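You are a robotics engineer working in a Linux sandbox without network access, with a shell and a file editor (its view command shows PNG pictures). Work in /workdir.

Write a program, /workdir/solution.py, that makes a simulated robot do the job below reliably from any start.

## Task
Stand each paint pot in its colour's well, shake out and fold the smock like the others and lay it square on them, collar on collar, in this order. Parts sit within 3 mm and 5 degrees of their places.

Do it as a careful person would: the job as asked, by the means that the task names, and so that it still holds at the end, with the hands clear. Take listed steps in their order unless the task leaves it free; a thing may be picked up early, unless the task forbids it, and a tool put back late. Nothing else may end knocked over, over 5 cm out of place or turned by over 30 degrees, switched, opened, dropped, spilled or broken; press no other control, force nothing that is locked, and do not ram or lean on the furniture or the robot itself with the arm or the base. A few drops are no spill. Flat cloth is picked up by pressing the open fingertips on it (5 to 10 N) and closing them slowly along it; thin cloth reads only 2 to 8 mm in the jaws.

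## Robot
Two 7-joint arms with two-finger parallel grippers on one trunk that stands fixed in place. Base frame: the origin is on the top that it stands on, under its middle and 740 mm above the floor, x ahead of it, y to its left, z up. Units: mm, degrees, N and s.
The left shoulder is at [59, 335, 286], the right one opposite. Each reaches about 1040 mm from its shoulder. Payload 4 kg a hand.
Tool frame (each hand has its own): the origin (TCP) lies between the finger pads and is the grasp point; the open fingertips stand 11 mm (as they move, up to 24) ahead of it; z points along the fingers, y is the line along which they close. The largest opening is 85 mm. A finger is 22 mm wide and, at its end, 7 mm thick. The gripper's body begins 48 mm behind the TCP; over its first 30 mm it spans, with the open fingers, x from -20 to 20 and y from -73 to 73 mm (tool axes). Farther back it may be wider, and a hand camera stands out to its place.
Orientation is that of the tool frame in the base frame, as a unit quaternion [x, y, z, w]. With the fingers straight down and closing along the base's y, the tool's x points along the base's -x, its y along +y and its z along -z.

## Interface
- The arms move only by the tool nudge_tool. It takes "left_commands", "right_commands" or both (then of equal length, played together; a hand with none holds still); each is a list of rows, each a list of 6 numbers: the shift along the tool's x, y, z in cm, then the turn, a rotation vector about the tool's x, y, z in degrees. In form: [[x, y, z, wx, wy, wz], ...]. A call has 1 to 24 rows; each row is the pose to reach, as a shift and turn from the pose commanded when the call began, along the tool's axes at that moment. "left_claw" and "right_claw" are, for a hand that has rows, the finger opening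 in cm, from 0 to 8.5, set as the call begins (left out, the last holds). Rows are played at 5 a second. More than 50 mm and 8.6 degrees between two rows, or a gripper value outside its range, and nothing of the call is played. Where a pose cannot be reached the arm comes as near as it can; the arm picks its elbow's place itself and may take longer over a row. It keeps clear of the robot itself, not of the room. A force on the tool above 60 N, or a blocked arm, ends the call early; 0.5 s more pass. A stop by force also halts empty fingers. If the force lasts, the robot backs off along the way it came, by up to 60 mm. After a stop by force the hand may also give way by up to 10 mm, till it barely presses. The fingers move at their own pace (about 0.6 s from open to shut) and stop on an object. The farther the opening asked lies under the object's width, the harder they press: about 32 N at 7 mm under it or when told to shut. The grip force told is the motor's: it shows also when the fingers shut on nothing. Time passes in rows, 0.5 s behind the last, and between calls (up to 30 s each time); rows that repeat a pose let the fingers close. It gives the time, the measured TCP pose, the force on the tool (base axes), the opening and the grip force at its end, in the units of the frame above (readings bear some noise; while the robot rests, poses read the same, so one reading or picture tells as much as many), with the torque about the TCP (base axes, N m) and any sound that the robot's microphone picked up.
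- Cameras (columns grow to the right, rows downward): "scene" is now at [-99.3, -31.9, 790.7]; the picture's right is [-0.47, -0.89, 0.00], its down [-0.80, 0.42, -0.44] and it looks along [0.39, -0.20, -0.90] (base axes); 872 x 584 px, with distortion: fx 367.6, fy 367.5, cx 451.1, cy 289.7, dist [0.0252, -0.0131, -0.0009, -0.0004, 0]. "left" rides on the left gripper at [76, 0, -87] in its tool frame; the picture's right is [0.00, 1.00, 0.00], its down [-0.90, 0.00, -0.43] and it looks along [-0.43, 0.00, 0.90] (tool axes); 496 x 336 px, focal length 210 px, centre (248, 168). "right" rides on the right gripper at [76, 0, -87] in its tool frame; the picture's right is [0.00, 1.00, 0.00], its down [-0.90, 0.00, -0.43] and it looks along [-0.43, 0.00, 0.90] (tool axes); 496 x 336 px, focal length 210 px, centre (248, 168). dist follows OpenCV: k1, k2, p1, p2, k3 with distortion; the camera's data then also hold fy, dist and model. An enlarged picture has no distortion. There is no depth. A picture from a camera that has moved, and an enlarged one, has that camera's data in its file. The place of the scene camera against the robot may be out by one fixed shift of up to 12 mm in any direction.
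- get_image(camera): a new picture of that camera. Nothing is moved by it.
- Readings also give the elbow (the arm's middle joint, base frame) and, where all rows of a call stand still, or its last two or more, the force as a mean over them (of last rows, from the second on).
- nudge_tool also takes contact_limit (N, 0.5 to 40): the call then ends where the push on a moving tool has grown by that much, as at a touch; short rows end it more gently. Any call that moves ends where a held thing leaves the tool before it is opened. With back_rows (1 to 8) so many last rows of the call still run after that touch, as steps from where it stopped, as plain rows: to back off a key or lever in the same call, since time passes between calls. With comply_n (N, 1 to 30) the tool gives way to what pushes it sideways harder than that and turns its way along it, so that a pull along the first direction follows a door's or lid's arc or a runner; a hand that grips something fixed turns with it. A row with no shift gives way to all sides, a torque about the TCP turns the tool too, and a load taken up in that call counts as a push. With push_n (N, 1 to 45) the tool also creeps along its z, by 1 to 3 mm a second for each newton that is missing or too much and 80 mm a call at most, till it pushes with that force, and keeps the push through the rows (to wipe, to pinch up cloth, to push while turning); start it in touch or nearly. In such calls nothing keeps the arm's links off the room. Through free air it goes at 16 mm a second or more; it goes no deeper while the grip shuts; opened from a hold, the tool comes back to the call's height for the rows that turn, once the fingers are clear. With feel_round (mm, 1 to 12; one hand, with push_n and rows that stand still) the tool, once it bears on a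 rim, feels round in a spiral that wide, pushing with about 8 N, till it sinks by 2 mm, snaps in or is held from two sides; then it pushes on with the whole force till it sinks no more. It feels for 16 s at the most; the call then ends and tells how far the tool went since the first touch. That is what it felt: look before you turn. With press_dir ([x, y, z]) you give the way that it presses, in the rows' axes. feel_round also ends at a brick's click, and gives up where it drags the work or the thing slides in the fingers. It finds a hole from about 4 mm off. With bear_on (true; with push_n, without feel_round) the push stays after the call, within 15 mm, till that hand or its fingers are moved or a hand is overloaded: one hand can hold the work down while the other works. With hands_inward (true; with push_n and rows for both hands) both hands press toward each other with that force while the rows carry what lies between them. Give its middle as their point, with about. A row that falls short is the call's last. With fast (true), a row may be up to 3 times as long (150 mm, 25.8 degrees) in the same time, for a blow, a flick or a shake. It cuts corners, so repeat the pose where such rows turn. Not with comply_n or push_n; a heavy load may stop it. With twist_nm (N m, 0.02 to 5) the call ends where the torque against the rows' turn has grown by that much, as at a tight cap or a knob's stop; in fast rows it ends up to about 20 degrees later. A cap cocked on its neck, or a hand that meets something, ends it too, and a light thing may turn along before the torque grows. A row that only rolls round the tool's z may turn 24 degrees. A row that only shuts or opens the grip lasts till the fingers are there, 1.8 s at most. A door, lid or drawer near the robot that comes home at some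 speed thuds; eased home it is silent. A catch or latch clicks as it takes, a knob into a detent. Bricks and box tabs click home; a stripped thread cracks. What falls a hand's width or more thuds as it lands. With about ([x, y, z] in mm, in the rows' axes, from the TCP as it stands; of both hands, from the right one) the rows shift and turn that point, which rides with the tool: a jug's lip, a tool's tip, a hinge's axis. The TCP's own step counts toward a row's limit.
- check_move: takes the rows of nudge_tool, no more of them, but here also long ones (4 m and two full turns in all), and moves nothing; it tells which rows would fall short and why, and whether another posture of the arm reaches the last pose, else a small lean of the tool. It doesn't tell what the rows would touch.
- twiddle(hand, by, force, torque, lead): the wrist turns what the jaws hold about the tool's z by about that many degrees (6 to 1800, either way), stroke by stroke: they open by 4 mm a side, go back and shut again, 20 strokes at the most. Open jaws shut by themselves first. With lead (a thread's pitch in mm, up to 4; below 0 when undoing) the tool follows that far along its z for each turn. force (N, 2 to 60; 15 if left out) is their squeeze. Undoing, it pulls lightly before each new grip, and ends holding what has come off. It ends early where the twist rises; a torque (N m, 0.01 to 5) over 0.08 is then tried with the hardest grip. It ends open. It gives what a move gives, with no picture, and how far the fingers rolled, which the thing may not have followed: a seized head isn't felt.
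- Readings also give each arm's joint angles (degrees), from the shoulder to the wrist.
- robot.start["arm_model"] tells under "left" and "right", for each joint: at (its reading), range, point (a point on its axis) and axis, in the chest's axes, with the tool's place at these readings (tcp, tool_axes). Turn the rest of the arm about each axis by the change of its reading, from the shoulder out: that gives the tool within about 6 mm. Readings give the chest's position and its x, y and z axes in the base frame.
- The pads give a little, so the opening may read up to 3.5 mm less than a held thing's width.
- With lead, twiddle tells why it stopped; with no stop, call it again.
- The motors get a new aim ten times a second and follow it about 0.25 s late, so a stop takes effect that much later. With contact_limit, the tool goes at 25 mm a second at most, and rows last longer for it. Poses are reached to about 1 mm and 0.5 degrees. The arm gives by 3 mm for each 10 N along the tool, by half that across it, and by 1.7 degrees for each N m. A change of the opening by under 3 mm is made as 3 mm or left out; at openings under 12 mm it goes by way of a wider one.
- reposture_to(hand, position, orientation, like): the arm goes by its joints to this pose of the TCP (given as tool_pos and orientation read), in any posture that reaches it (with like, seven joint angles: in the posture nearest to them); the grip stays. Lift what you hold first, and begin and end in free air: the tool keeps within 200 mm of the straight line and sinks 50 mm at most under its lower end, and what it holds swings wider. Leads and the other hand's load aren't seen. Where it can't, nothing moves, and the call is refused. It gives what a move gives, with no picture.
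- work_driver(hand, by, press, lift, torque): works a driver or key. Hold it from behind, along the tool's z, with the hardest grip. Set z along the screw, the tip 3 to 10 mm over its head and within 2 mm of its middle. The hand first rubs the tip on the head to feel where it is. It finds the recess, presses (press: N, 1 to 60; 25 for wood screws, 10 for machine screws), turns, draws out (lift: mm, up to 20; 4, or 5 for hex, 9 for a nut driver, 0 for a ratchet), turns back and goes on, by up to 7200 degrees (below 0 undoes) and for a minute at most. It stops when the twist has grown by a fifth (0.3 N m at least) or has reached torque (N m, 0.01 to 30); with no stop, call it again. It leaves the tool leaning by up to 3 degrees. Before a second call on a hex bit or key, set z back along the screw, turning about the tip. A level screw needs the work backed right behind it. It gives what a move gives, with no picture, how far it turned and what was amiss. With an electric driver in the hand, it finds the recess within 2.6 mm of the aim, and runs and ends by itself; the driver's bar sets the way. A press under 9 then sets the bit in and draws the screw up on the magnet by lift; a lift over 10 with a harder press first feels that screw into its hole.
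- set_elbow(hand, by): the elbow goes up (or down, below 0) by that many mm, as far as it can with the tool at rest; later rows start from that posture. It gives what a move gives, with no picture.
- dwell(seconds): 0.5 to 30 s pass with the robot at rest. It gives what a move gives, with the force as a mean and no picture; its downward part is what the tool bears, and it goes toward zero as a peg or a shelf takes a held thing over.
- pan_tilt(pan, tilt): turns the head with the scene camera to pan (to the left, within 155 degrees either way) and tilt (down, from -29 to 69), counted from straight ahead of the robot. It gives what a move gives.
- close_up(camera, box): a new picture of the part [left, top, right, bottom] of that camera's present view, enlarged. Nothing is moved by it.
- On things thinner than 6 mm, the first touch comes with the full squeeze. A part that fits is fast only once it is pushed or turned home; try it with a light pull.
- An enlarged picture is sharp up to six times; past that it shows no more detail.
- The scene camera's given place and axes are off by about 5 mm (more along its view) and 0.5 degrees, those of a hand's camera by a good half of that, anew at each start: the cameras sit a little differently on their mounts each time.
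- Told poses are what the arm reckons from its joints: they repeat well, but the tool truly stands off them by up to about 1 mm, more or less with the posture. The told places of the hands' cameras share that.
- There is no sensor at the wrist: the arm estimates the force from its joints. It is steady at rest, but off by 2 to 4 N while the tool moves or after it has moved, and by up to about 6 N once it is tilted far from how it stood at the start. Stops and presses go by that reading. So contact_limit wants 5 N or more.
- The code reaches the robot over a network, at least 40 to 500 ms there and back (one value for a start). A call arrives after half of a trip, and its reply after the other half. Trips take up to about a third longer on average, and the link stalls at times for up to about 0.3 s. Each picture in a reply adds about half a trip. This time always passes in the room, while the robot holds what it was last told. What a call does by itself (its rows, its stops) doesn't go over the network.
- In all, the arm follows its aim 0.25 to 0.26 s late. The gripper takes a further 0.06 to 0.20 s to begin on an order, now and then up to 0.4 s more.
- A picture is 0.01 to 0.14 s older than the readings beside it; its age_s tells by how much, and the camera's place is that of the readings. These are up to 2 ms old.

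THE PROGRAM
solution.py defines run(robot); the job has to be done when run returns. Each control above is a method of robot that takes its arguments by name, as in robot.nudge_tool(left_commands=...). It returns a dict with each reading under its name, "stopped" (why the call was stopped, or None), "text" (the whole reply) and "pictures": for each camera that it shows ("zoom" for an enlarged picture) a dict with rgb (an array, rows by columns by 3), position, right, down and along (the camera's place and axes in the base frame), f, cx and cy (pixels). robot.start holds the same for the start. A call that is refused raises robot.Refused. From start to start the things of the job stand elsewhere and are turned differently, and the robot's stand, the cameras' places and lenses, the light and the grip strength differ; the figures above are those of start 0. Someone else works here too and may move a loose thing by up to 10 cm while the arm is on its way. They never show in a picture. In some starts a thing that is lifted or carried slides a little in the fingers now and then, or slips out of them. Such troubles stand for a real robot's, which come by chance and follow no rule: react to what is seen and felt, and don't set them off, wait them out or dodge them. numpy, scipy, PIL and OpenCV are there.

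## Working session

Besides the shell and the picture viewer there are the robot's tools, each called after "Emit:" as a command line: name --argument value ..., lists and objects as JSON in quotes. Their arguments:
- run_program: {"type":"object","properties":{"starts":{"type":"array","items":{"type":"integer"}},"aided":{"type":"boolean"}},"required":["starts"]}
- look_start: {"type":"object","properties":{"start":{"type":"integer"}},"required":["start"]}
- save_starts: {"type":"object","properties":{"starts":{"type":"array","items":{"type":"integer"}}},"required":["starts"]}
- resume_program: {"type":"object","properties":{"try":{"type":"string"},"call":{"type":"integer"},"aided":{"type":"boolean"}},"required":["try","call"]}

Start 0 reads:
t: 0.0
left_tool_pos: [424.1, 179.3, 344.1]
left_orientation: [0.0, 1.0, -0.001, 0.001]
left_wrist_force: [0.0, 0.0, 0.0]
left_wrist_torque: [0.0, 0.0, 0.0]
left_grip_width: 85.3
left_gripper_force: 0.1
left_joint angles: [-5.4, 14.4, -36.1, 86.0, 8.4, 82.3, 149.0]
left_elbow: [160.1, 346.1, 694.0]
right_tool_pos: [500.9, -211.2, 265.5]
right_orientation: [0.0, 1.0, -0.001, 0.001]
right_wrist_force: [0.0, 0.0, 0.0]
right_wrist_torque: [0.0, 0.0, 0.0]
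right_grip_width: 85.3
right_gripper_force: 0.1
right_joint angles: [-15.4, 29.9, -48.8, 85.3, 22.9, 75.2, 144.6]
right_elbow: [256.0, -391.9, 652.9]
chest position: [0.1, 0.1, 285.7]
chest axes: [[1.0, -0.0002, 0.0], [0.0002, 1.0, 0.0], [0.0, 0.0, 1.0]]
head pan, tilt: [-27.7, 64.2]
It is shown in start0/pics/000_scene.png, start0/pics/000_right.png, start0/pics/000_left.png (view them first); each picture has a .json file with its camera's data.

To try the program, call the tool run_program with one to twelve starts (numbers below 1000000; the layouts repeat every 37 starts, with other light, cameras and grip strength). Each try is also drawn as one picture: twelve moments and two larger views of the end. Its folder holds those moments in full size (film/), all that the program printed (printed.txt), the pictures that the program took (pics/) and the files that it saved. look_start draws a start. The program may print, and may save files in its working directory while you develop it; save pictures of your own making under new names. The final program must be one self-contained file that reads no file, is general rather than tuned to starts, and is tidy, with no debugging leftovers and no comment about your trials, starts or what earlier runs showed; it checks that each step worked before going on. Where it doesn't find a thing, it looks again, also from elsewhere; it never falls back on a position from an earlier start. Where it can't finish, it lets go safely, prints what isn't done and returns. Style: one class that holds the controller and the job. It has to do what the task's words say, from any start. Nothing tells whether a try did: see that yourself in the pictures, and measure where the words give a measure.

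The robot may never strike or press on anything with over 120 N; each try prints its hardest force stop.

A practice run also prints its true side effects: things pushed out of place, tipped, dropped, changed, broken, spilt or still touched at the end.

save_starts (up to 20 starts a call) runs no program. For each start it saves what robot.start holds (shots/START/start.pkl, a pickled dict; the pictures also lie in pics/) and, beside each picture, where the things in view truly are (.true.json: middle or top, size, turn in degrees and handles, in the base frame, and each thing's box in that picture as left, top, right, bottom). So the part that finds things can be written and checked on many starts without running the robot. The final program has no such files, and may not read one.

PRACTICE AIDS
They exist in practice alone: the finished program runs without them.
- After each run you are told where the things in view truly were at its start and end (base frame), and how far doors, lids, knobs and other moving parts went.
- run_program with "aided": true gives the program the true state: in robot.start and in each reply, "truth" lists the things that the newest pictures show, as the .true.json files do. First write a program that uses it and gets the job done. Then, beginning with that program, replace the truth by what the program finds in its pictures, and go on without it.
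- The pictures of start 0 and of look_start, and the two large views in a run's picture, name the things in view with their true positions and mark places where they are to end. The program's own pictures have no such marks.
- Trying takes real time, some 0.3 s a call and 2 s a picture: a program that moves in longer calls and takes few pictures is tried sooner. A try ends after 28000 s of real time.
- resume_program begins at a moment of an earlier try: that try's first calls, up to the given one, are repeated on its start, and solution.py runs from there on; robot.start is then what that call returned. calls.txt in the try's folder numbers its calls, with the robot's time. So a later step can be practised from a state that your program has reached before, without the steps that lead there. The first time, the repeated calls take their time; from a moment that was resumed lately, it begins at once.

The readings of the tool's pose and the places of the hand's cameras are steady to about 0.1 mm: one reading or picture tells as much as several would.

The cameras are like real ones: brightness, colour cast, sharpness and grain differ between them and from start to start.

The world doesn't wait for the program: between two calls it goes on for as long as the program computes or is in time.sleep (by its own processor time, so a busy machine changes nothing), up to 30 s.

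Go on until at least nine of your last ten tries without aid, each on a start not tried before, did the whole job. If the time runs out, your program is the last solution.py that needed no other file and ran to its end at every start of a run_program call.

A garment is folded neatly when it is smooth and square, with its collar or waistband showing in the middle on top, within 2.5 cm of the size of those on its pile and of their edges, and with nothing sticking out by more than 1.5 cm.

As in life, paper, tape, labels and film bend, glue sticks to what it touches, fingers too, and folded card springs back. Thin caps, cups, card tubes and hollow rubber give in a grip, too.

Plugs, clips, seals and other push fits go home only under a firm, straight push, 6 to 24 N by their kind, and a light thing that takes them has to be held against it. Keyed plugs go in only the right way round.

```bash
cd /workdir; ls -laR . | head -60; cat start0/pics/*.json; nproc; free -g; python3 -c "import cv2, scipy, numpy; print(cv2.__version__, scipy.__version__, numpy.__version__)"; pip list 2>/dev/null
```

```text
.:
total 16
drwxr-xr-x  4 agent agent 4096 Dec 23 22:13 .
drwxr-xr-x 22 root  root  4096 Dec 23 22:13 ..
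drwxr-xr-x  2 agent agent 4096 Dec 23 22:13 pics
drwxr-xr-x  3 agent agent 4096 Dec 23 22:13 start0

./pics:
total 8
drwxr-xr-x 2 agent agent 4096 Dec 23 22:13 .
drwxr-xr-x 4 agent agent 4096 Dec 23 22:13 ..

./start0:
total 12
drwxr-xr-x 3 agent agent 4096 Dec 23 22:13 .
drwxr-xr-x 4 agent agent 4096 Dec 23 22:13 ..
drwxr-xr-x 2 agent agent 4096 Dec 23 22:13 pics

./start0/pics:
total 1176
drwxr-xr-x 2 agent agent   4096 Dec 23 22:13 .
drwxr-xr-x 3 agent agent   4096 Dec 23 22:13 ..
-rw-r--r-- 1 agent agent    193 Jan  1  1970 000_left.json
-rw-r--r-- 1 agent agent 233859 Jan  1  1970 000_left.png
-rw-r--r-- 1 agent agent    194 Jan  1  1970 000_right.json
-rw-r--r-- 1 agent agent 225505 Jan  1  1970 000_right.png
-rw-r--r-- 1 agent agent    275 Jan  1  1970 000_scene.json
-rw-r--r-- 1 agent agent 714206 Jan  1  1970 000_scene.png
{"position": [347.6, 180.0, 430.6], "right": [-0.0022, 1.0, -0.002], "down": [0.9029, 0.0029, 0.4297], "along": [0.4297, -0.0009, -0.9029], "f": 210.2, "cx": 248.0, "cy": 168.0, "age_s": 0.051}{"position": [423.2, -210.5, 351.9], "right": [-0.001, 1.0, -0.0017], "down": [0.9031, 0.0016, 0.4295], "along": [0.4295, -0.0011, -0.9031], "f": 210.2, "cx": 248.0, "cy": 168.0, "age_s": 0.036}{"position": [-99.3, -31.9, 790.7], "right": [-0.465, -0.8853, 0.0], "down": [-0.7969, 0.4186, -0.4356], "along": [0.3856, -0.2026, -0.9001], "f": 367.6, "cx": 451.1, "cy": 289.7, "fy": 367.5, "dist": [0.0252, -0.0131, -0.0009, -0.0004, 0], "model": "radial", "age_s": 0.041}2
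               total        used        free      shared  buff/cache   available
Mem:               3           0           3           0           0           3
Swap:              0           0           0
4.12.0 1.16.1 2.3.5
```

View /workdir/start0/pics/000_scene.png

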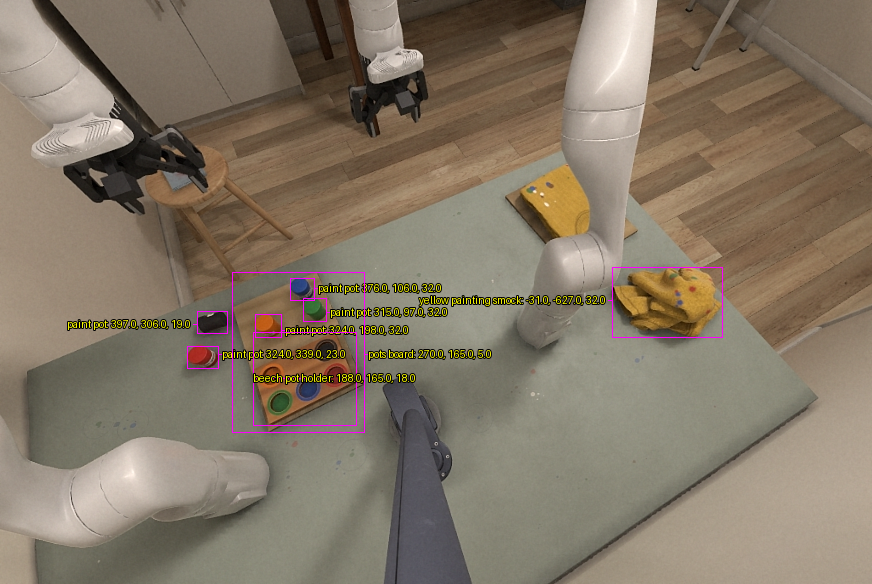

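View /workdir/start0/pics/000_right.png

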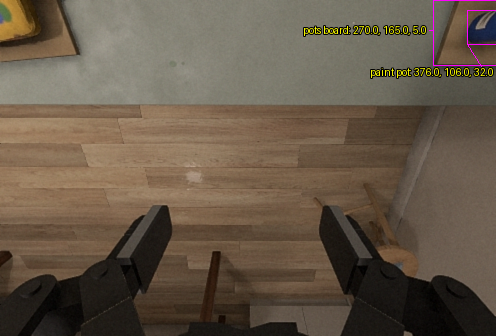

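View /workdir/start0/pics/000_left.png

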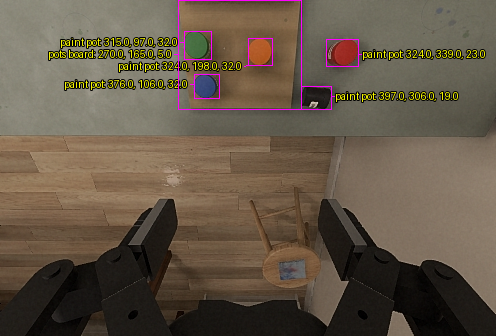

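Emit:
save_starts --starts '[0,1,2,3,4,5,6,7,8,9,10,11,12,13,14,15,16,17,18,19]'

```text
shots/0: start.pkl, pics/000_scene.true.json, pics/000_right.true.json, pics/000_left.true.json
shots/1: start.pkl, pics/000_scene.true.json, pics/000_right.true.json, pics/000_left.true.json
shots/2: start.pkl, pics/000_scene.true.json, pics/000_right.true.json, pics/000_left.true.json
shots/3: start.pkl, pics/000_scene.true.json, pics/000_right.true.json, pics/000_left.true.json
shots/4: start.pkl, pics/000_scene.true.json, pics/000_right.true.json, pics/000_left.true.json
shots/5: start.pkl, pics/000_scene.true.json, pics/000_right.true.json, pics/000_left.true.json
shots/6: start.pkl, pics/000_scene.true.json, pics/000_right.true.json, pics/000_left.true.json
shots/7: start.pkl, pics/000_scene.true.json, pics/000_right.true.json, pics/000_left.true.json
shots/8: start.pkl, pics/000_scene.true.json, pics/000_right.true.json, pics/000_left.true.json
shots/9: start.pkl, pics/000_scene.true.json, pics/000_right.true.json, pics/000_left.true.json
shots/10: start.pkl, pics/000_scene.true.json, pics/000_right.true.json, pics/000_left.true.json
shots/11: start.pkl, pics/000_scene.true.json, pics/000_right.true.json, pics/000_left.true.json
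shots/12: start.pkl, pics/000_scene.true.json, pics/000_right.true.json, pics/000_left.true.json
shots/13: start.pkl, pics/000_scene.true.json, pics/000_right.true.json, pics/000_left.true.json
shots/14: start.pkl, pics/000_scene.true.json, pics/000_right.true.json, pics/000_left.true.json
shots/15: start.pkl, pics/000_scene.true.json, pics/000_right.true.json, pics/000_left.true.json
shots/16: start.pkl, pics/000_scene.true.json, pics/000_right.true.json, pics/000_left.true.json
shots/17: start.pkl, pics/000_scene.true.json, pics/000_right.true.json, pics/000_left.true.json
shots/18: start.pkl, pics/000_scene.true.json, pics/000_right.true.json, pics/000_left.true.json
shots/19: start.pkl, pics/000_scene.true.json, pics/000_right.true.json, pics/000_left.true.json
```

Emit:
look_start --start 1

```text
t: 0.0
left_tool_pos: [460.1, 8.2, 373.1]
left_orientation: [-0.003, 1.0, -0.002, 0.001]
left_wrist_force: [0.0, 0.0, 0.0]
left_wrist_torque: [0.0, 0.0, 0.0]
left_grip_width: 85.3
left_gripper_force: 0.1
left_joint angles: [37.4, 28.4, -2.3, 56.9, 1.0, 94.6, 140.3]
left_elbow: [221.9, 213.0, 656.1]
right_tool_pos: [395.9, -518.7, 353.8]
right_orientation: [0.0, 1.0, 0.0, 0.0]
right_wrist_force: [0.0, 0.0, 0.0]
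right_wrist_torque: [0.0, 0.0, 0.0]
right_grip_width: 85.3
right_gripper_force: 0.1
right_joint angles: [-0.7, 10.7, 35.8, 87.6, -6.2, 83.7, -143.3]
right_elbow: [140.9, -338.0, 699.0]
chest position: [-0.1, 0.0, 285.7]
chest axes: [[1.0, -0.0002, 0.0], [0.0002, 1.0, 0.0], [0.0, 0.0, 1.0]]
head pan, tilt: [-30.8, 49.8]
pictures: runs/002_start1/pics/000_scene.png, runs/002_start1/pics/000_right.png, runs/002_start1/pics/000_left.png
```

Emit:
save_starts --starts '[20,21,22,23,24,25,26,27,28,29,30,31,32,33,34,35,36]'

```text
shots/20: start.pkl, pics/000_scene.true.json, pics/000_right.true.json, pics/000_left.true.json
shots/21: start.pkl, pics/000_scene.true.json, pics/000_right.true.json, pics/000_left.true.json
shots/22: start.pkl, pics/000_scene.true.json, pics/000_right.true.json, pics/000_left.true.json
shots/23: start.pkl, pics/000_scene.true.json, pics/000_right.true.json, pics/000_left.true.json
shots/24: start.pkl, pics/000_scene.true.json, pics/000_right.true.json, pics/000_left.true.json
shots/25: start.pkl, pics/000_scene.true.json, pics/000_right.true.json, pics/000_left.true.json
shots/26: start.pkl, pics/000_scene.true.json, pics/000_right.true.json, pics/000_left.true.json
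shots/27: start.pkl, pics/000_scene.true.json, pics/000_right.true.json, pics/000_left.true.json
shots/28: start.pkl, pics/000_scene.true.json, pics/000_right.true.json, pics/000_left.true.json
shots/29: start.pkl, pics/000_scene.true.json, pics/000_right.true.json, pics/000_left.true.json
shots/30: start.pkl, pics/000_scene.true.json, pics/000_right.true.json, pics/000_left.true.json
shots/31: start.pkl, pics/000_scene.true.json, pics/000_right.true.json, pics/000_left.true.json
shots/32: start.pkl, pics/000_scene.true.json, pics/000_right.true.json, pics/000_left.true.json
shots/33: start.pkl, pics/000_scene.true.json, pics/000_right.true.json, pics/000_left.true.json
shots/34: start.pkl, pics/000_scene.true.json, pics/000_right.true.json, pics/000_left.true.json
shots/35: start.pkl, pics/000_scene.true.json, pics/000_right.true.json, pics/000_left.true.json
shots/36: start.pkl, pics/000_scene.true.json, pics/000_right.true.json, pics/000_left.true.json
```

```bash
cd /workdir; ls shots/0 shots/0/pics; cat shots/0/pics/000_scene.true.json; echo; python3 -c "
import pickle
d=pickle.load(open('shots/0/start.pkl','rb'))
for k,v in d.items():
    if k=='pictures':
        for c,p in v.items(): print(c,{a:(b.shape if a=='rgb' else b) for a,b in p.items()})
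    else: print(repr(k),':',v)
"
```

```text
shots/0:
pics
start.pkl

shots/0/pics:
000_left.json
000_left.png
000_left.true.json
000_right.json
000_right.png
000_right.true.json
000_scene.json
000_scene.png
000_scene.true.json
{"time_s": 0.0, "things": [{"name": "paint pot", "centre": [324.0, 339.0, 23.0], "size": [38.0, 38.0, 45.0], "yaw": -69.0, "tilt": 0, "foot_top_z": [0.0, 45.0], "box": [187, 346, 218, 368]}, {"name": "paint pot", "centre": [376.0, 106.0, 32.0], "size": [38.0, 38.0, 45.0], "yaw": -87.0, "tilt": 0, "foot_top_z": [9.0, 54.0], "box": [290, 278, 314, 300]}, {"name": "paint pot", "centre": [315.0, 97.0, 32.0], "size": [38.0, 38.0, 45.0], "yaw": 100.0, "tilt": 0, "foot_top_z": [9.0, 54.0], "box": [303, 298, 326, 321]}, {"name": "paint pot", "centre": [397.0, 306.0, 19.0], "size": [38.0, 38.0, 45.0], "yaw": 169.0, "tilt": 88, "foot_top_z": [-7.0, 45.0], "box": [197, 311, 227, 333]}, {"name": "paint pot", "centre": [324.0, 198.0, 32.0], "size": [38.0, 38.0, 45.0], "yaw": -162.0, "tilt": 0, "foot_top_z": [9.0, 54.0], "box": [255, 314, 281, 337]}, {"name": "yellow painting smock", "centre": [-31.0, -627.0, 32.0], "corners": [[59.0, -537.0, 9.0], [-30.0, -519.0, 2.0], [-94.0, -731.0, 4.0], [-38.0, -740.0, 3.0]], "top_z": 111.0, "own_corners": [[4.0, -698.0, 1.0], [-32.0, -635.0, 1.0], [41.0, -543.0, 1.0], [-80.0, -708.0, 1.0]], "lies_open": 0.21, "neck": [-43.0, -541.0, 5.0], "box": [612, 267, 722, 337]}, {"name": "pots board", "centre": [270.0, 165.0, 5.0], "size": [200.0, 300.0, 9.0], "yaw": 90.0, "tilt": 0, "foot_top_z": [0.0, 9.0], "box": [232, 272, 364, 432]}, {"name": "beech pot holder", "centre": [188.0, 165.0, 18.0], "size": [176.0, 120.0, 18.0], "yaw": 90.0, "tilt": 0, "foot_top_z": [9.0, 27.0], "box": [253, 332, 356, 425]}]}
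'stopped' : None
'text' : t: 0.0
left_tool_pos: [424.1, 179.3, 344.1]
left_orientation: [0.0, 1.0, -0.001, 0.001]
left_wrist_force: [0.0, 0.0, 0.0]
left_wrist_torque: [0.0, 0.0, 0.0]
left_grip_width: 85.3
left_gripper_force: 0.1
left_joint angles: [-5.4, 14.4, -36.1, 86.0, 8.4, 82.3, 149.0]
left_elbow: [160.1, 346.1, 694.0]
right_tool_pos: [500.9, -211.2, 265.5]
right_orientation: [0.0, 1.0, -0.001, 0.001]
right_wrist_force: [0.0, 0.0, 0.0]
right_wrist_torque: [0.0, 0.0, 0.0]
right_grip_width: 85.3
right_gripper_force: 0.1
right_joint angles: [-15.4, 29.9, -48.8, 85.3, 22.9, 75.2, 144.6]
right_elbow: [256.0, -391.9, 652.9]
chest position: [0.1, 0.1, 285.7]
chest axes: [[1.0, -0.0002, 0.0], [0.0002, 1.0, 0.0], [0.0, 0.0, 1.0]]
head pan, tilt: [-27.7, 64.2]
't' : 0.0
'left_tool_pos' : [424.1, 179.3, 344.1]
'left_orientation' : [0.0, 1.0, -0.001, 0.001]
'left_wrist_force' : [0.0, 0.0, 0.0]
'left_wrist_torque' : [0.0, 0.0, 0.0]
'left_grip_width' : 85.3
'left_gripper_force' : 0.1
'left_joint angles' : [-5.4, 14.4, -36.1, 86.0, 8.4, 82.3, 149.0]
'left_elbow' : [160.1, 346.1, 694.0]
'right_tool_pos' : [500.9, -211.2, 265.5]
'right_orientation' : [0.0, 1.0, -0.001, 0.001]
'right_wrist_force' : [0.0, 0.0, 0.0]
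'right_wrist_torque' : [0.0, 0.0, 0.0]
'right_grip_width' : 85.3
'right_gripper_force' : 0.1
'right_joint angles' : [-15.4, 29.9, -48.8, 85.3, 22.9, 75.2, 144.6]
'right_elbow' : [256.0, -391.9, 652.9]
'chest position' : [0.1, 0.1, 285.7]
'chest axes' : [[1.0, -0.0002, 0.0], [0.0002, 1.0, 0.0], [0.0, 0.0, 1.0]]
'head pan, tilt' : [-27.7, 64.2]
scene {'position': array([-99.3, -31.9, 790.7]), 'right': array([-0.465 , -0.8853,  0.    ]), 'down': array([-0.7969,  0.4186, -0.4356]), 'along': array([ 0.3856, -0.2026, -0.9001]), 'f': 367.6, 'cx': 451.1, 'cy': 289.7, 'fy': 367.5, 'dist': array([ 0.0252, -0.0131, -0.0009, -0.0004,  0.    ]), 'model': 'radial', 'age_s': 0.041, 'rgb': (584, 872, 3)}
right {'position': array([ 423.2, -210.5,  351.9]), 'right': array([-0.001 ,  1.    , -0.0017]), 'down': array([0.9031, 0.0016, 0.4295]), 'along': array([ 0.4295, -0.0011, -0.9031]), 'f': 210.2, 'cx': 248.0, 'cy': 168.0, 'age_s': 0.036, 'rgb': (336, 496, 3)}
left {'position': array([347.6, 180. , 430.6]), 'right': array([-0.0022,  1.    , -0.002 ]), 'down': array([0.9029, 0.0029, 0.4297]), 'along': array([ 4.297e-01, -9.000e-04, -9.029e-01]), 'f': 210.2, 'cx': 248.0, 'cy': 168.0, 'age_s': 0.051, 'rgb': (336, 496, 3)}
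'arm_model' : {'left': {'at': [-5.36, 14.36, -36.06, 85.98, 8.44, 82.32, 148.99], 'range': [[-175.0, 175.0], [-126.0, 126.0], [-175.0, 175.0], [2.0, 145.0], [-175.0, 175.0], [-117.0, 117.0], [-175.0, 175.0]], 'point': [[60.0, 330.0, -128.3], [59.5, 335.4, 0.0], [110.9, 346.6, 203.8], [159.7, 346.0, 408.6], [333.7, 234.2, 382.0], [423.6, 180.0, 368.0], [423.7, 179.6, 200.5]], 'axis': [[0.0, 0.0, -1.0], [-0.0934, 0.9956, 0.0], [0.247, 0.0232, 0.9688], [0.4923, 0.8581, -0.146], [0.8499, -0.5101, -0.1321], [0.5145, 0.8575, -0.0006], [0.001, -0.0013, -1.0]], 'slides': [False, False, False, False, False, False, False], 'tcp': [423.9, 179.5, 58.5], 'tool_axes': [[-1.0, -0.0007, -0.001], [-0.0007, 1.0, -0.0013], [0.001, -0.0013, -1.0]]}, 'right': {'at': [-15.43, 29.86, -48.75, 85.3, 22.87, 75.15, 144.55], 'range': [[-175.0, 175.0], [-126.0, 126.0], [-175.0, 175.0], [2.0, 145.0], [-175.0, 175.0], [-117.0, 117.0], [-175.0, 175.0]], 'point': [[60.0, -330.0, -128.3], [58.6, -335.2, 0.0], [157.8, -369.2, 182.5], [255.9, -391.9, 367.3], [417.3, -270.1, 316.3], [500.6, -210.6, 289.2], [500.7, -210.7, 121.7]], 'axis': [[0.0, 0.0, 1.0], [0.2661, 0.964, 0.0], [-0.4799, 0.1325, -0.8672], [-0.4532, 0.809, 0.3744], [-0.788, -0.5599, 0.2561], [-0.5795, 0.8149, -0.0015], [-0.0009, 0.0012, 1.0]], 'slides': [False, False, False, False, False, False, False], 'tcp': [500.8, -210.8, -20.3], 'tool_axes': [[-1.0, 0.0005, -0.0009], [0.0005, 1.0, -0.0012], [0.0009, -0.0012, -1.0]]}}
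```

View /workdir/runs/002_start1/pics/000_scene.png

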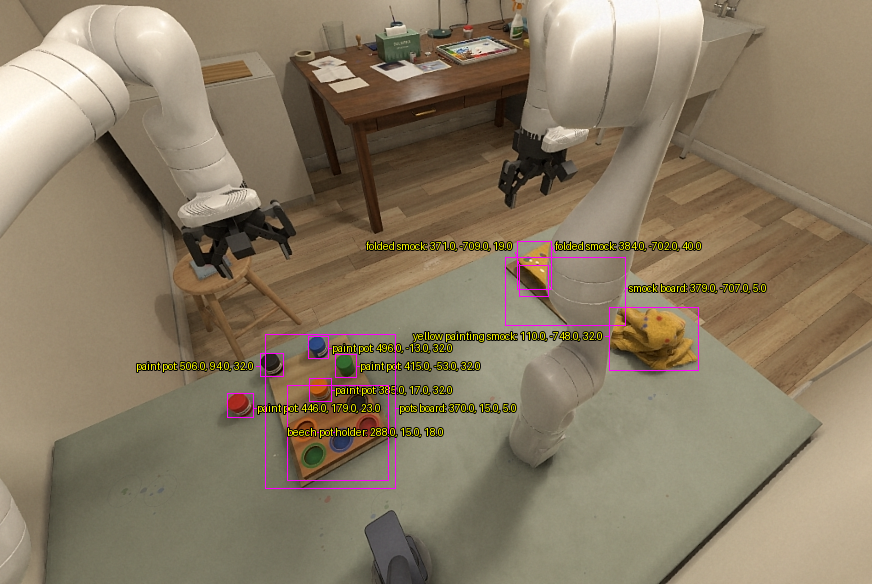

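```bash
cd /workdir; python3 -c "
import json,pickle
for s in range(37):
    T={}
    for c in ['scene','left','right']:
        for t in json.load(open(f'shots/{s}/pics/000_{c}.true.json'))['things']:
            T[(t['name'],tuple(t['centre']))]=t
    d=pickle.load(open(f'shots/{s}/start.pkl','rb'))
    print('==',s,d['left_tool_pos'],d['right_tool_pos'],d['head pan, tilt'], d['chest position'])
    for k,t in T.items():
        if t['name']=='paint pot': print('  pot',[int(x) for x in t['centre']],t['yaw'],t['tilt'],end=';')
    print()
    for k,t in T.items():
        if t['name']!='paint pot': print('  ',{a:b for a,b in t.items() if a not in('box','foot_top_z','tilt','corners') or (a=='corners' and 'folded' in t['name'])})
" | cut -c1-400 | head -150
```

```text
== 0 [424.1, 179.3, 344.1] [500.9, -211.2, 265.5] [-27.7, 64.2] [0.1, 0.1, 285.7]
  pot [324, 339, 23] -69.0 0;  pot [376, 106, 32] -87.0 0;  pot [315, 97, 32] 100.0 0;  pot [397, 306, 19] 169.0 88;  pot [324, 198, 32] -162.0 0;
   {'name': 'yellow painting smock', 'centre': [-31.0, -627.0, 32.0], 'top_z': 111.0, 'own_corners': [[4.0, -698.0, 1.0], [-32.0, -635.0, 1.0], [41.0, -543.0, 1.0], [-80.0, -708.0, 1.0]], 'lies_open': 0.21, 'neck': [-43.0, -541.0, 5.0]}
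   {'name': 'pots board', 'centre': [270.0, 165.0, 5.0], 'size': [200.0, 300.0, 9.0], 'yaw': 90.0}
   {'name': 'beech pot holder', 'centre': [188.0, 165.0, 18.0], 'size': [176.0, 120.0, 18.0], 'yaw': 90.0}
== 1 [460.1, 8.2, 373.1] [395.9, -518.7, 353.8] [-30.8, 49.8] [-0.1, 0.0, 285.7]
  pot [446, 179, 23] -34.0 0;  pot [496, -13, 32] -17.0 0;  pot [415, -53, 32] 100.0 0;  pot [506, 94, 32] -109.0 0;  pot [385, 17, 32] -74.0 0;
   {'name': 'yellow painting smock', 'centre': [110.0, -748.0, 32.0], 'top_z': 111.0, 'own_corners': [[105.0, -827.0, 1.0], [105.0, -754.0, 1.0], [214.0, -711.0, 1.0], [27.0, -793.0, 1.0]], 'lies_open': 0.21, 'neck': [142.0, -668.0, 5.0]}
   {'name': 'folded smock', 'centre': [384.0, -702.0, 40.0], 'size': [189.0, 229.0, 21.0], 'yaw': 95.0}
   {'name': 'pots board', 'centre': [370.0, 15.0, 5.0], 'size': [200.0, 300.0, 9.0], 'yaw': 90.0}
   {'name': 'folded smock', 'centre': [371.0, -709.0, 19.0], 'size': [189.0, 229.0, 21.0], 'yaw': 92.0}
   {'name': 'beech pot holder', 'centre': [288.0, 15.0, 18.0], 'size': [176.0, 120.0, 18.0], 'yaw': 90.0}
   {'name': 'smock board', 'centre': [379.0, -707.0, 5.0], 'size': [220.0, 270.0, 9.0], 'yaw': 93.0}
== 2 [459.1, -19.7, 366.0] [450.3, -461.9, 303.9] [-31.8, 52.3] [0.1, -0.1, 285.8]
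  pot [436, 189, 23] -164.0 0;  pot [512, 49, 32] 111.0 0;  pot [415, -53, 32] 100.0 0;  pot [495, -78, 32] -170.0 0;  pot [438, 49, 32] 51.0 0;
   {'name': 'yellow painting smock', 'centre': [67.0, -746.0, 32.0], 'top_z': 111.0, 'own_corners': [[73.0, -825.0, 1.0], [64.0, -753.0, 1.0], [166.0, -696.0, 1.0], [-9.0, -801.0, 1.0]], 'lies_open': 0.21, 'neck': [89.0, -662.0, 5.0]}
   {'name': 'folded smock', 'centre': [408.0, -708.0, 40.0], 'size': [189.0, 229.0, 21.0], 'yaw': 94.0}
   {'name': 'pots board', 'centre': [370.0, 15.0, 5.0], 'size': [200.0, 300.0, 9.0], 'yaw': 90.0}
   {'name': 'folded smock', 'centre': [396.0, -714.0, 19.0], 'size': [189.0, 229.0, 21.0], 'yaw': 91.0}
   {'name': 'beech pot holder', 'centre': [288.0, 15.0, 18.0], 'size': [176.0, 120.0, 18.0], 'yaw': 90.0}
   {'name': 'smock board', 'centre': [403.0, -713.0, 5.0], 'size': [220.0, 270.0, 9.0], 'yaw': 92.0}
== 3 [459.8, 18.7, 363.1] [488.1, -490.9, 276.2] [-28.9, 52.7] [0.2, -0.0, 285.7]
  pot [451, 194, 23] -176.0 0;  pot [480, -81, 32] -54.0 0;  pot [386, -31, 32] 154.0 0;  pot [507, 68, 32] -87.0 0;  pot [432, 49, 32] -101.0 0;
   {'name': 'yellow painting smock', 'centre': [67.0, -747.0, 32.0], 'top_z': 111.0, 'own_corners': [[97.0, -820.0, 1.0], [66.0, -755.0, 1.0], [144.0, -668.0, 1.0], [12.0, -824.0, 1.0]], 'lies_open': 0.2, 'neck': [61.0, -661.0, 5.0]}
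   {'name': 'folded smock', 'centre': [404.0, -736.0, 40.0], 'size': [189.0, 229.0, 21.0], 'yaw': 97.0}
   {'name': 'pots board', 'centre': [370.0, 15.0, 5.0], 'size': [200.0, 300.0, 9.0], 'yaw': 90.0}
   {'name': 'folded smock', 'centre': [392.0, -745.0, 19.0], 'size': [189.0, 229.0, 21.0], 'yaw': 94.0}
   {'name': 'smock board', 'centre': [399.0, -741.0, 5.0], 'size': [220.0, 270.0, 9.0], 'yaw': 96.0}
   {'name': 'beech pot holder', 'centre': [288.0, 15.0, 18.0], 'size': [176.0, 120.0, 18.0], 'yaw': 90.0}
== 4 [454.6, -68.5, 372.1] [444.9, -616.4, 294.7] [-34.6, 53.1] [0.1, -0.2, 285.9]
  pot [295, 199, 23] 40.0 0;  pot [510, 48, 18] -89.0 88;  pot [451, -128, 32] 164.0 0;  pot [350, -114, 32] -61.0 0;  pot [513, -5, 18] 80.0 88;
   {'name': 'yellow painting smock', 'centre': [32.0, -803.0, 32.0], 'top_z': 111.0, 'own_corners': [[11.0, -880.0, 1.0], [26.0, -808.0, 1.0], [141.0, -788.0, 1.0], [-58.0, -831.0, 1.0]], 'lies_open': 0.2, 'neck': [79.0, -731.0, 5.0]}
   {'name': 'folded smock', 'centre': [329.0, -824.0, 40.0], 'size': [189.0, 229.0, 21.0], 'yaw': 91.0}
   {'name': 'folded smock', 'centre': [319.0, -828.0, 19.0], 'size': [189.0, 229.0, 21.0], 'yaw': 88.0}
   {'name': 'smock board', 'centre': [324.0, -829.0, 5.0], 'size': [220.0, 270.0, 9.0], 'yaw': 90.0}
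   {'name': 'pots board', 'centre': [320.0, -35.0, 5.0], 'size': [200.0, 300.0, 9.0], 'yaw': 90.0}
   {'name': 'beech pot holder', 'centre': [238.0, -35.0, 18.0], 'size': [176.0, 120.0, 18.0], 'yaw': 90.0}
== 5 [542.1, -36.7, 298.5] [436.3, -448.8, 363.5] [-39.4, 49.8] [-0.1, -0.0, 285.7]
  pot [446, 151, 23] -121.0 0;  pot [505, -61, 32] -31.0 0;  pot [415, -53, 32] 100.0 0;  pot [482, 81, 32] -6.0 0;  pot [489, 18, 32] -139.0 0;
   {'name': 'yellow painting smock', 'centre': [106.0, -756.0, 32.0], 'top_z': 111.0, 'own_corners': [[106.0, -835.0, 1.0], [102.0, -762.0, 1.0], [207.0, -711.0, 1.0], [26.0, -806.0, 1.0]], 'lies_open': 0.2, 'neck': [132.0, -673.0, 5.0]}
   {'name': 'pots board', 'centre': [370.0, 15.0, 5.0], 'size': [200.0, 300.0, 9.0], 'yaw': 90.0}
   {'name': 'beech pot holder', 'centre': [288.0, 15.0, 18.0], 'size': [176.0, 120.0, 18.0], 'yaw': 90.0}
   {'name': 'folded smock', 'centre': [406.0, -733.0, 40.0], 'size': [189.0, 229.0, 21.0], 'yaw': 105.0}
== 6 [408.8, 211.4, 350.9] [490.7, -234.0, 307.0] [-18.5, 57.1] [-0.4, -0.5, 285.5]
  pot [180, 313, 23] -180.0 0;  pot [396, 139, 32] 2.0 0;  pot [353, 199, 32] 94.0 0;  pot [299, 267, 32] 93.0 0;  pot [265, 187, 32] 29.0 0;
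   {'name': 'yellow painting smock', 'centre': [607.0, -610.0, 32.0], 'top_z': 111.0, 'own_corners': [[649.0, -677.0, 2.0], [607.0, -618.0, 1.0], [670.0, -519.0, 1.0], [566.0, -695.0, 1.0]], 'lies_open': 0.2, 'neck': [586.0, -526.0, 5.0]}
   {'name': 'folded smock', 'centre': [751.0, -326.0, 40.0], 'size': [189.0, 229.0, 21.0], 'yaw': 123.0}
   {'name': 'pots board', 'centre': [251.0, 130.0, 5.0], 'size': [200.0, 300.0, 9.0], 'yaw': 135.0}
   {'name': 'folded smock', 'centre': [742.0, -332.0, 19.0], 'size': [189.0, 229.0, 21.0], 'yaw': 121.0}
   {'name': 'smock board', 'centre': [749.0, -333.0, 5.0], 'size': [220.0, 270.0, 9.0], 'yaw': 122.0}
   {'name': 'beech pot holder', 'centre': [193.0, 72.0, 18.0], 'size': [176.0, 120.0, 18.0], 'yaw': 135.0}
== 7 [448.7, 100.5, 284.7] [488.9, -237.8, 278.9] [-25.0, 62.6] [-0.0, -0.2, 285.7]
  pot [359, 353, 23] 92.0 0;  pot [401, 227, 32] -164.0 0;  pot [408, 82, 32] 15.0 0;  pot [507, 68, 32] 36.0 0;  pot [383, 143, 32] 176.0 0;
   {'name': 'yellow painting smock', 'centre': [95.0, -615.0, 32.0], 'top_z': 111.0, 'own_corners': [[74.0, -691.0, 1.0], [89.0, -620.0, 1.0], [205.0, -601.0, 1.0], [4.0, -642.0, 1.0]], 'lies_open': 0.2, 'neck': [143.0, -543.0, 5.0]}
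   {'name': 'pots board', 'centre': [370.0, 165.0, 5.0], 'size': [200.0, 300.0, 9.0], 'yaw': 90.0}
   {'name': 'beech pot holder', 'centre': [288.0, 165.0, 18.0], 'size': [176.0, 120.0, 18.0], 'yaw': 90.0}
   {'name': 'folded smock', 'centre': [398.0, -591.0, 40.0], 'size': [189.0, 229.0, 21.0], 'yaw': 106.0}
== 8 [535.7, -88.6, 287.4] [445.1, -606.6, 276.9] [-50.0, 68.2] [-0.1, -0.0, 285.9]
  pot [283, 74, 23] -9.0 0;  pot [462, -117, 19] -96.0 89;  pot [315, -153, 32] 100.0 0;  pot [380, -20, 32] 83.0 0;  pot [292, -63, 32] -82.0 0;
   {'name': 'yellow painting smock', 'centre': [-12.0, -840.0, 32.0], 'top_z': 111.0, 'own_corners': [[0.0, -918.0, 1.0], [-15.0, -847.0, 1.0], [82.0, -782.0, 1.0], [-84.0, -901.0, 1.0]], 'lies_open': 0.21, 'neck': [3.0, -755.0, 5.0]}
   {'name': 'folded smock', 'centre': [309.0, -815.0, 40.0], 'size': [189.0, 229.0, 21.0], 'yaw': 104.0}
   {'name': 'folded smock', 'centre': [299.0, -828.0, 19.0], 'size': [189.0, 229.0, 21.0], 'yaw': 102.0}
   {'name': 'smock board', 'centre': [305.0, -821.0, 5.0], 'size': [220.0, 270.0, 9.0], 'yaw': 103.0}
   {'name': 'pots board', 'centre': [270.0, -85.0, 5.0], 'size': [200.0, 300.0, 9.0], 'yaw': 90.0}
   {'name': 'beech pot holder', 'centre': [188.0, -85.0, 18.0], 'size': [176.0, 120.0, 18.0], 'yaw': 90.0}
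== 9 [457.4, 293.5, 270.9] [433.5, -152.4, 317.4] [-19.5, 57.1] [-0.1, 0.0, 285.9]
  pot [361, 399, 23] -162.0 0;  pot [510, 145, 32] -131.0 0;  pot [423, 132, 32] 175.0 0;  pot [480, 311, 32] 124.0 0;  pot [415, 215, 32] 150.0 0;
   {'name': 'yellow painting smock', 'centre': [84.0, -521.0, 32.0], 'top_z': 111.0, 'own_corners': [[113.0, -595.0, 1.0], [83.0, -529.0, 1.0], [163.0, -444.0, 1.0], [28.0, -597.0, 1.0]], 'lies_open': 0.21, 'neck': [80.0, -435.0, 5.0]}
   {'name': 'pots board', 'centre': [370.0, 215.0, 5.0], 'size': [200.0, 300.0, 9.0], 'yaw': 90.0}
   {'name': 'beech pot holder', 'centre': [288.0, 215.0, 18.0], 'size': [176.0, 120.0, 18.0], 'yaw': 90.0}
== 10 [459.2, 18.1, 372.5] [450.6, -305.6, 359.7] [-35.6, 68.8] [0.0, -0.1, 285.8]
  pot [356, 285, 23] 135.0 0;  pot [382, 81, 32] 75.0 0;  pot [315, 47, 32] 100.0 0;  pot [404, 211, 32] 38.0 0;  pot [409, -22, 18] 0.0 89;
   {'name': 'yellow painting smock', 'centre': [-19.0, -632.0, 32.0], 'top_z': 111.0, 'own_corners': [[-44.0, -707.0, 1.0], [-25.0, -636.0, 1.0], [92.0, -623.0, 1.0], [-110.0, -653.0, 1.0]], 'lies_open': 0.21, 'neck': [34.0, -563.0, 5.0]}
   {'name': 'pots board', 'centre': [270.0, 115.0, 5.0], 'size': [200.0, 300.0, 9.0], 'yaw': 90.0}
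== 11 [458.6, -32.3, 372.4] [400.4, -425.3, 324.7] [-44.7, 64.1] [0.0, 0.1, 285.8]
  pot [304, 198, 23] 107.0 0;  pot [411, -73, 32] 77.0 0;  pot [303, 0, 32] -161.0 0;  pot [459, 79, 19] -94.0 89;  pot [354, 66, 32] -77.0 0;
   {'name': 'yellow painting smock', 'centre': [-2.0, -748.0, 32.0], 'top_z': 111.0, 'own_corners': [[-19.0, -825.0, 1.0], [-8.0, -753.0, 1.0], [106.0, -726.0, 1.0], [-91.0, -780.0, 1.0]], 'lies_open': 0.21, 'neck': [41.0, -673.0, 5.0]}
   {'name': 'pots board', 'centre': [270.0, 15.0, 5.0], 'size': [200.0, 300.0, 9.0], 'yaw': 90.0}
   {'name': 'folded smock', 'centre': [297.0, -730.0, 40.0], 'size': [189.0, 229.0, 21.0], 'yaw': 90.0}
   {'name': 'folded smock', 'centre': [287.0, -732.0, 19.0], 'size': [189.0, 229.0, 21.0], 'yaw': 87.0}
   {'name': 'beech pot holder', 'centre': [188.0, 15.0, 18.0], 'size': [176.0, 120.0, 18.0], 'yaw': 90.0}
== 12 [363.2, 97.4, 352.4] [451.8, -364.7, 309.1] [-33.7, 60.0] [-0.0, 0.1, 285.9]
  pot [400, 258, 19] 10.0 88;  pot [490, 59, 32] -112.0 0;  pot [415, 47, 32] 100.0 0;  pot [482, 149, 32] 125.0 0;  pot [415, 115, 32] 150.0 0;
   {'name': 'yellow painting smock', 'centre': [94.0, -647.0, 32.0], 'top_z': 111.0, 'own_corners': [[79.0, -725.0, 1.0], [88.0, -652.0, 1.0], [201.0, -623.0, 1.0], [6.0, -681.0, 1.0]], 'lies_open': 0.21, 'neck': [136.0, -571.0, 5.0]}
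   {'name': 'beech pot holder', 'centre': [288.0, 115.0, 18.0], 'size': [176.0, 120.0, 18.0], 'yaw': 90.0}
   {'name': 'pots board', 'centre': [370.0, 115.0, 5.0], 'size': [200.0, 300.0, 9.0], 'yaw': 90.0}
   {'name': 'folded smock', 'centre': [394.0, -645.0, 40.0], 'size': [189.0, 229.0, 21.0], 'yaw': 95.0}
   {'name': 'folded smock', 'centre': [381.0, -652.0, 19.0], 'size': [189.0, 229.0, 21.0], 'yaw': 92.0}
   {'name': 'smock board', 'centre': [389.0, -650.0, 5.0], 'size': [220.0, 270.0, 9.0], 'yaw': 94.0}
== 13 [537.4, -81.7, 289.3] [413.5, -471.5, 309.1] [-34.7, 64.4] [-0.2, 0.0, 285.8]
  pot [263, 240, 23] -1.0 0;  pot [400, 36, 32] -79.0 0;  pot [385, -75, 18] 4.0 88;  pot [382, 99, 32] 125.0 0;  pot [315, 65, 32] 150.0 0;
   {'name': 'yellow painting smock', 'centre': [-29.0, -670.0, 32.0], 'top_z': 111.0, 'own_corners': [[-40.0, -749.0, 1.0], [-34.0, -676.0, 1.0], [78.0, -641.0, 1.0], [-115.0, -709.0, 1.0]], 'lies_open': 0.21, 'neck': [10.0, -593.0, 5.0]}
   {'name': 'folded smock', 'centre': [306.0, -709.0, 40.0], 'size': [189.0, 229.0, 21.0], 'yaw': 95.0}
   {'name': 'folded smock', 'centre': [294.0, -716.0, 19.0], 'size': [189.0, 229.0, 21.0], 'yaw': 92.0}
   {'name': 'smock board', 'centre': [301.0, -714.0, 5.0], 'size': [220.0, 270.0, 9.0], 'yaw': 94.0}
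   {'name': 'pots board', 'centre': [270.0, 65.0, 5.0], 'size': [200.0, 300.0, 9.0], 'yaw': 90.0}
== 14 [458.7, -34.7, 372.3] [380.6, -503.3, 319.7] [-31.4, 51.9] [0.0, 0.0, 285.8]
  pot [391, 155, 19] 6.0 89;  pot [516, -11, 32] -74.0 0;  pot [510, -129, 19] -179.0 88;  pot [511, 64, 32] -150.0 0;  pot [419, -12, 32] -49.0 0;
   {'name': 'yellow painting smock', 'centre': [104.0, -760.0, 32.0], 'top_z': 111.0, 'own_corners': [[107.0, -839.0, 1.0], [100.0, -767.0, 1.0], [203.0, -711.0, 1.0], [26.0, -814.0, 1.0]], 'lies_open': 0.21, 'neck': [127.0, -677.0, 5.0]}
   {'name': 'folded smock', 'centre': [387.0, -671.0, 40.0], 'size': [189.0, 229.0, 21.0], 'yaw': 87.0}
   {'name': 'folded smock', 'centre': [377.0, -671.0, 19.0], 'size': [189.0, 229.0, 21.0], 'yaw': 84.0}
   {'name': 'smock board', 'centre': [381.0, -676.0, 5.0], 'size': [220.0, 270.0, 9.0], 'yaw': 85.0}
   {'name': 'pots board', 'centre': [370.0, 15.0, 5.0], 'size': [200.0, 300.0, 9.0], 'yaw': 90.0}
   {'name': 'beech pot holder', 'centre': [288.0, 15.0, 18.0], 'size': [176.0, 120.0, 18.0], 'yaw': 90.0}
== 15 [458.2, -32.9, 372.4] [450.8, -602.8, 265.8] [-40.4, 67.7] [-0.1, 0.0, 285.7]
  pot [354, 149, 23] 57.0 0;  pot [423, -30, 32] -94.0 0;  pot [460, -104, 32] -28.0 0;  pot [516, 45, 19] 90.0 88;  pot [365, -35, 32] 150.0 0;
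   {'name': 'yellow painting smock', 'centre': [41.0, -785.0, 32.0], 'top_z': 111.0, 'own_corners': [[70.0, -859.0, 1.0], [40.0, -793.0, 1.0], [120.0, -707.0, 1.0], [-15.0, -861.0, 1.0]], 'lies_open': 0.2, 'neck': [36.0, -699.0, 5.0]}
   {'name': 'folded smock', 'centre': [372.0, -779.0, 40.0], 'size': [189.0, 229.0, 21.0], 'yaw': 93.0}
   {'name': 'folded smock', 'centre': [361.0, -785.0, 19.0], 'size': [189.0, 229.0, 21.0], 'yaw': 91.0}
   {'name': 'smock board', 'centre': [368.0, -784.0, 5.0], 'size': [220.0, 270.0, 9.0], 'yaw': 92.0}
   {'name': 'pots board', 'centre': [320.0, -35.0, 5.0], 'size': [200.0, 300.0, 9.0], 'yaw': 90.0}
   {'name': 'beech pot holder', 'centre': [238.0, -35.0, 18.0], 'size': [176.0, 120.0, 18.0], 'yaw': 90.0}
== 16 [443.8, 118.2, 324.4] [450.2, -304.3, 279.8] [-29.3, 57.5] [0.1, 0.2, 285.6]
  pot [376, 251, 23] -27.0 0;  pot [514, 85, 32] 41.0 0;  pot [415, 47, 32] 100.0 0;  pot [494, 186, 32] -157.0 0;  pot [415, 115, 32] 150.0 0;
   {'name': 'yellow painting smock', 'centre': [98.0, -614.0, 32.0], 'top_z': 111.0, 'own_corners': [[106.0, -693.0, 1.0], [95.0, -621.0, 1.0], [195.0, -561.0, 1.0], [24.0, -672.0, 1.0]], 'lies_open': 0.21, 'neck': [117.0, -530.0, 5.0]}
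   {'name': 'pots board', 'centre': [370.0, 115.0, 5.0], 'size': [200.0, 300.0, 9.0], 'yaw': 90.0}
   {'name': 'beech pot holder', 'centre': [288.0, 115.0, 18.0], 'size': [176.0, 120.0, 18.0], 'yaw': 90.0}
   {'name': 'folded smock', 'centre': [393.0, -628.0, 40.0], 'size': [189.0, 229.0, 21.0], 'yaw': 80.0}
   {'name': 'folded smock', 'centre': [384.0, -625.0, 19.0], 'size': [189.0, 229.0, 21.0], 'yaw': 77.0}
   {'name': 'smock board', 'centre': [388.0, -631.0, 5.0], 'size': [220.0, 270.0, 9.0], 'yaw': 79.0}
== 17 [460.0, 7.1, 372.5] [426.5, -492.1, 296.8] [-34.7, 51.0] [-0.0, 0.2, 286.0]
  pot [373, 170, 23] -172.0 0;  pot [517, 30, 32] 140.0 0;  pot [485, -84, 32] 104.0 0;  pot [564, 121, 19] 99.0 88;  pot [415, 15, 32] 150.0 0;
   {'name': 'yellow painting smock', 'centre': [60.0, -767.0, 32.0], 'top_z': 111.0, 'own_corners': [[81.0, -843.0, 1.0], [58.0, -774.0, 1.0], [146.0, -698.0, 1.0], [-4.0, -837.0, 1.0]], 'lies_open': 0.2, 'neck': [64.0, -681.0, 5.0]}
   {'name': 'folded smock', 'centre': [379.0, -759.0, 40.0], 'size': [189.0, 229.0, 21.0], 'yaw': 89.0}
   {'name': 'pots board', 'centre': [370.0, 15.0, 5.0], 'size': [200.0, 300.0, 9.0], 'yaw': 90.0}
   {'name': 'folded smock', 'centre': [369.0, -761.0, 19.0], 'size': [189.0, 229.0, 21.0], 'yaw': 86.0}
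   {'name': 'beech pot holder', 'centre': [288.0, 15.0, 18.0], 'size': [176.0, 120.0, 18.0], 'yaw': 90.0}
   {'name': 'smock board', 'centre': [373.0, -763.0, 5.0], 'size': [220.0, 270.0, 9.0], 'yaw': 88.0}
== 18 [455.4, -63.7, 372.6] [445.6, -551.8, 324.8] [-36.5, 57.3] [0.0, 0.1, 285.8]
  pot [444, 63, 18] 6.0 89;  pot [509, -183, 32] 104.0 0;  pot [401, -170, 32] -110.0 0;  pot [501, -55, 32] -117.0 0;  pot [389, -80, 32] 177.0 0;
   {'name': 'yellow painting smock', 'centre': [103.0, -833.0, 32.0], 'top_z': 111.0, 'own_corners': [[125.0, -909.0, 1.0], [101.0, -841.0, 1.0], [189.0, -764.0, 1.0], [40.0, -903.0, 1.0]], 'lies_open': 0.2, 'neck': [107.0, -747.0, 5.0]}
   {'name': 'folded smock', 'centre': [394.0, -787.0, 40.0], 'size': [189.0, 229.0, 21.0], 'yaw': 93.0}
   {'name': 'pots board', 'centre': [370.0, -85.0, 5.0], 'size': [200.0, 300.0, 9.0], 'yaw': 90.0}
   {'name': 'beech pot holder', 'centre': [288.0, -85.0, 18.0], 'size': [176.0, 120.0, 18.0], 'yaw': 90.0}
   {'name': 'folded smock', 'centre': [383.0, -793.0, 19.0], 'size': [189.0, 229.0, 21.0], 'yaw': 91.0}
   {'name': 'smock board', 'centre': [389.0, -792.0, 5.0], 'size': [220.0, 270.0, 9.0], 'yaw': 92.0}
== 19 [543.8, -7.9, 308.8] [419.0, -466.6, 334.9] [-34.4, 55.8] [-0.0, -0.1, 285.8]
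  pot [467, 178, 23] 177.0 0;  pot [431, -66, 32] -160.0 0;  pot [563, -75, 18] 83.0 88;  pot [480, 23, 32] -123.0 0;  pot [415, 15, 32] 150.0 0;
   {'name': 'yellow painting smock', 'centre': [64.0, -763.0, 32.0], 'top_z': 111.0, 'own_corners': [[84.0, -840.0, 1.0], [62.0, -770.0, 1.0], [152.0, -695.0, 1.0], [-1.0, -831.0, 1.0]], 'lies_open': 0.21, 'neck': [70.0, -677.0, 5.0]}
   {'name': 'pots board', 'centre': [370.0, 15.0, 5.0], 'size': [200.0, 300.0, 9.0], 'yaw': 90.0}
   {'name': 'beech pot holder', 'centre': [288.0, 15.0, 18.0], 'size': [176.0, 120.0, 18.0], 'yaw': 90.0}
   {'name': 'folded smock', 'centre': [401.0, -730.0, 40.0], 'size': [189.0, 229.0, 21.0], 'yaw': 107.0}
   {'name': 'folded smock', 'centre': [391.0, -742.0, 19.0], 'size': [189.0, 229.0, 21.0], 'yaw': 104.0}
   {'name': 'smock board', 'centre': [397.0, -736.0, 5.0], 'size': [220.0, 270.0, 9.0], 'yaw': 106.0}
== 20 [451.0, 91.4, 306.5] [475.9, -262.1, 308.8] [-37.9, 59.8] [-0.1, 0.0, 285.7]
  pot [339, 244, 32] -33.0 0;  pot [461, 121, 18] -94.0 88;  pot [315, 97, 32] 100.0 0;  pot [407, 241, 32] -88.0 0;  pot [315, 165, 32] 150.0 0;
   {'name': 'yellow painting smock', 'centre': [-49.0, -615.0, 32.0], 'top_z': 111.0, 'own_corners': [[-58.0, -694.0, 1.0], [-54.0, -621.0, 1.0], [57.0, -584.0, 1.0], [-134.0, -656.0, 1.0]], 'lies_open': 0.2, 'neck': [-12.0, -537.0, 5.0]}
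   {'name': 'pots board', 'centre': [270.0, 165.0, 5.0], 'size': [200.0, 300.0, 9.0], 'yaw': 90.0}
   {'name': 'beech pot holder', 'centre': [188.0, 165.0, 18.0], 'size': [176.0, 120.0, 18.0], 'yaw': 90.0}
   {'name': 'folded smock', 'centre': [299.0, -530.0, 40.0], 'size': [189.0, 229.0, 21.0], 'yaw': 88.0}
```

```bash
cd /workdir; mkdir -p dev; python3 -c "
import cv2,numpy as np
for k in range(0,36,12):
    ims=[cv2.resize(cv2.imread(f'shots/{s}/pics/000_scene.png'),(654,438),interpolation=cv2.INTER_AREA) for s in range(k,k+12)]
    for i,im in enumerate(ims): cv2.putText(im,str(k+i),(5,25),0,0.9,(0,0,255),2)
    cv2.imwrite(f'dev/sheet{k}.jpg',np.vstack([np.hstack(ims[r*3:r*3+3]) for r in range(4)]))
"
```

```text
(no output)
```

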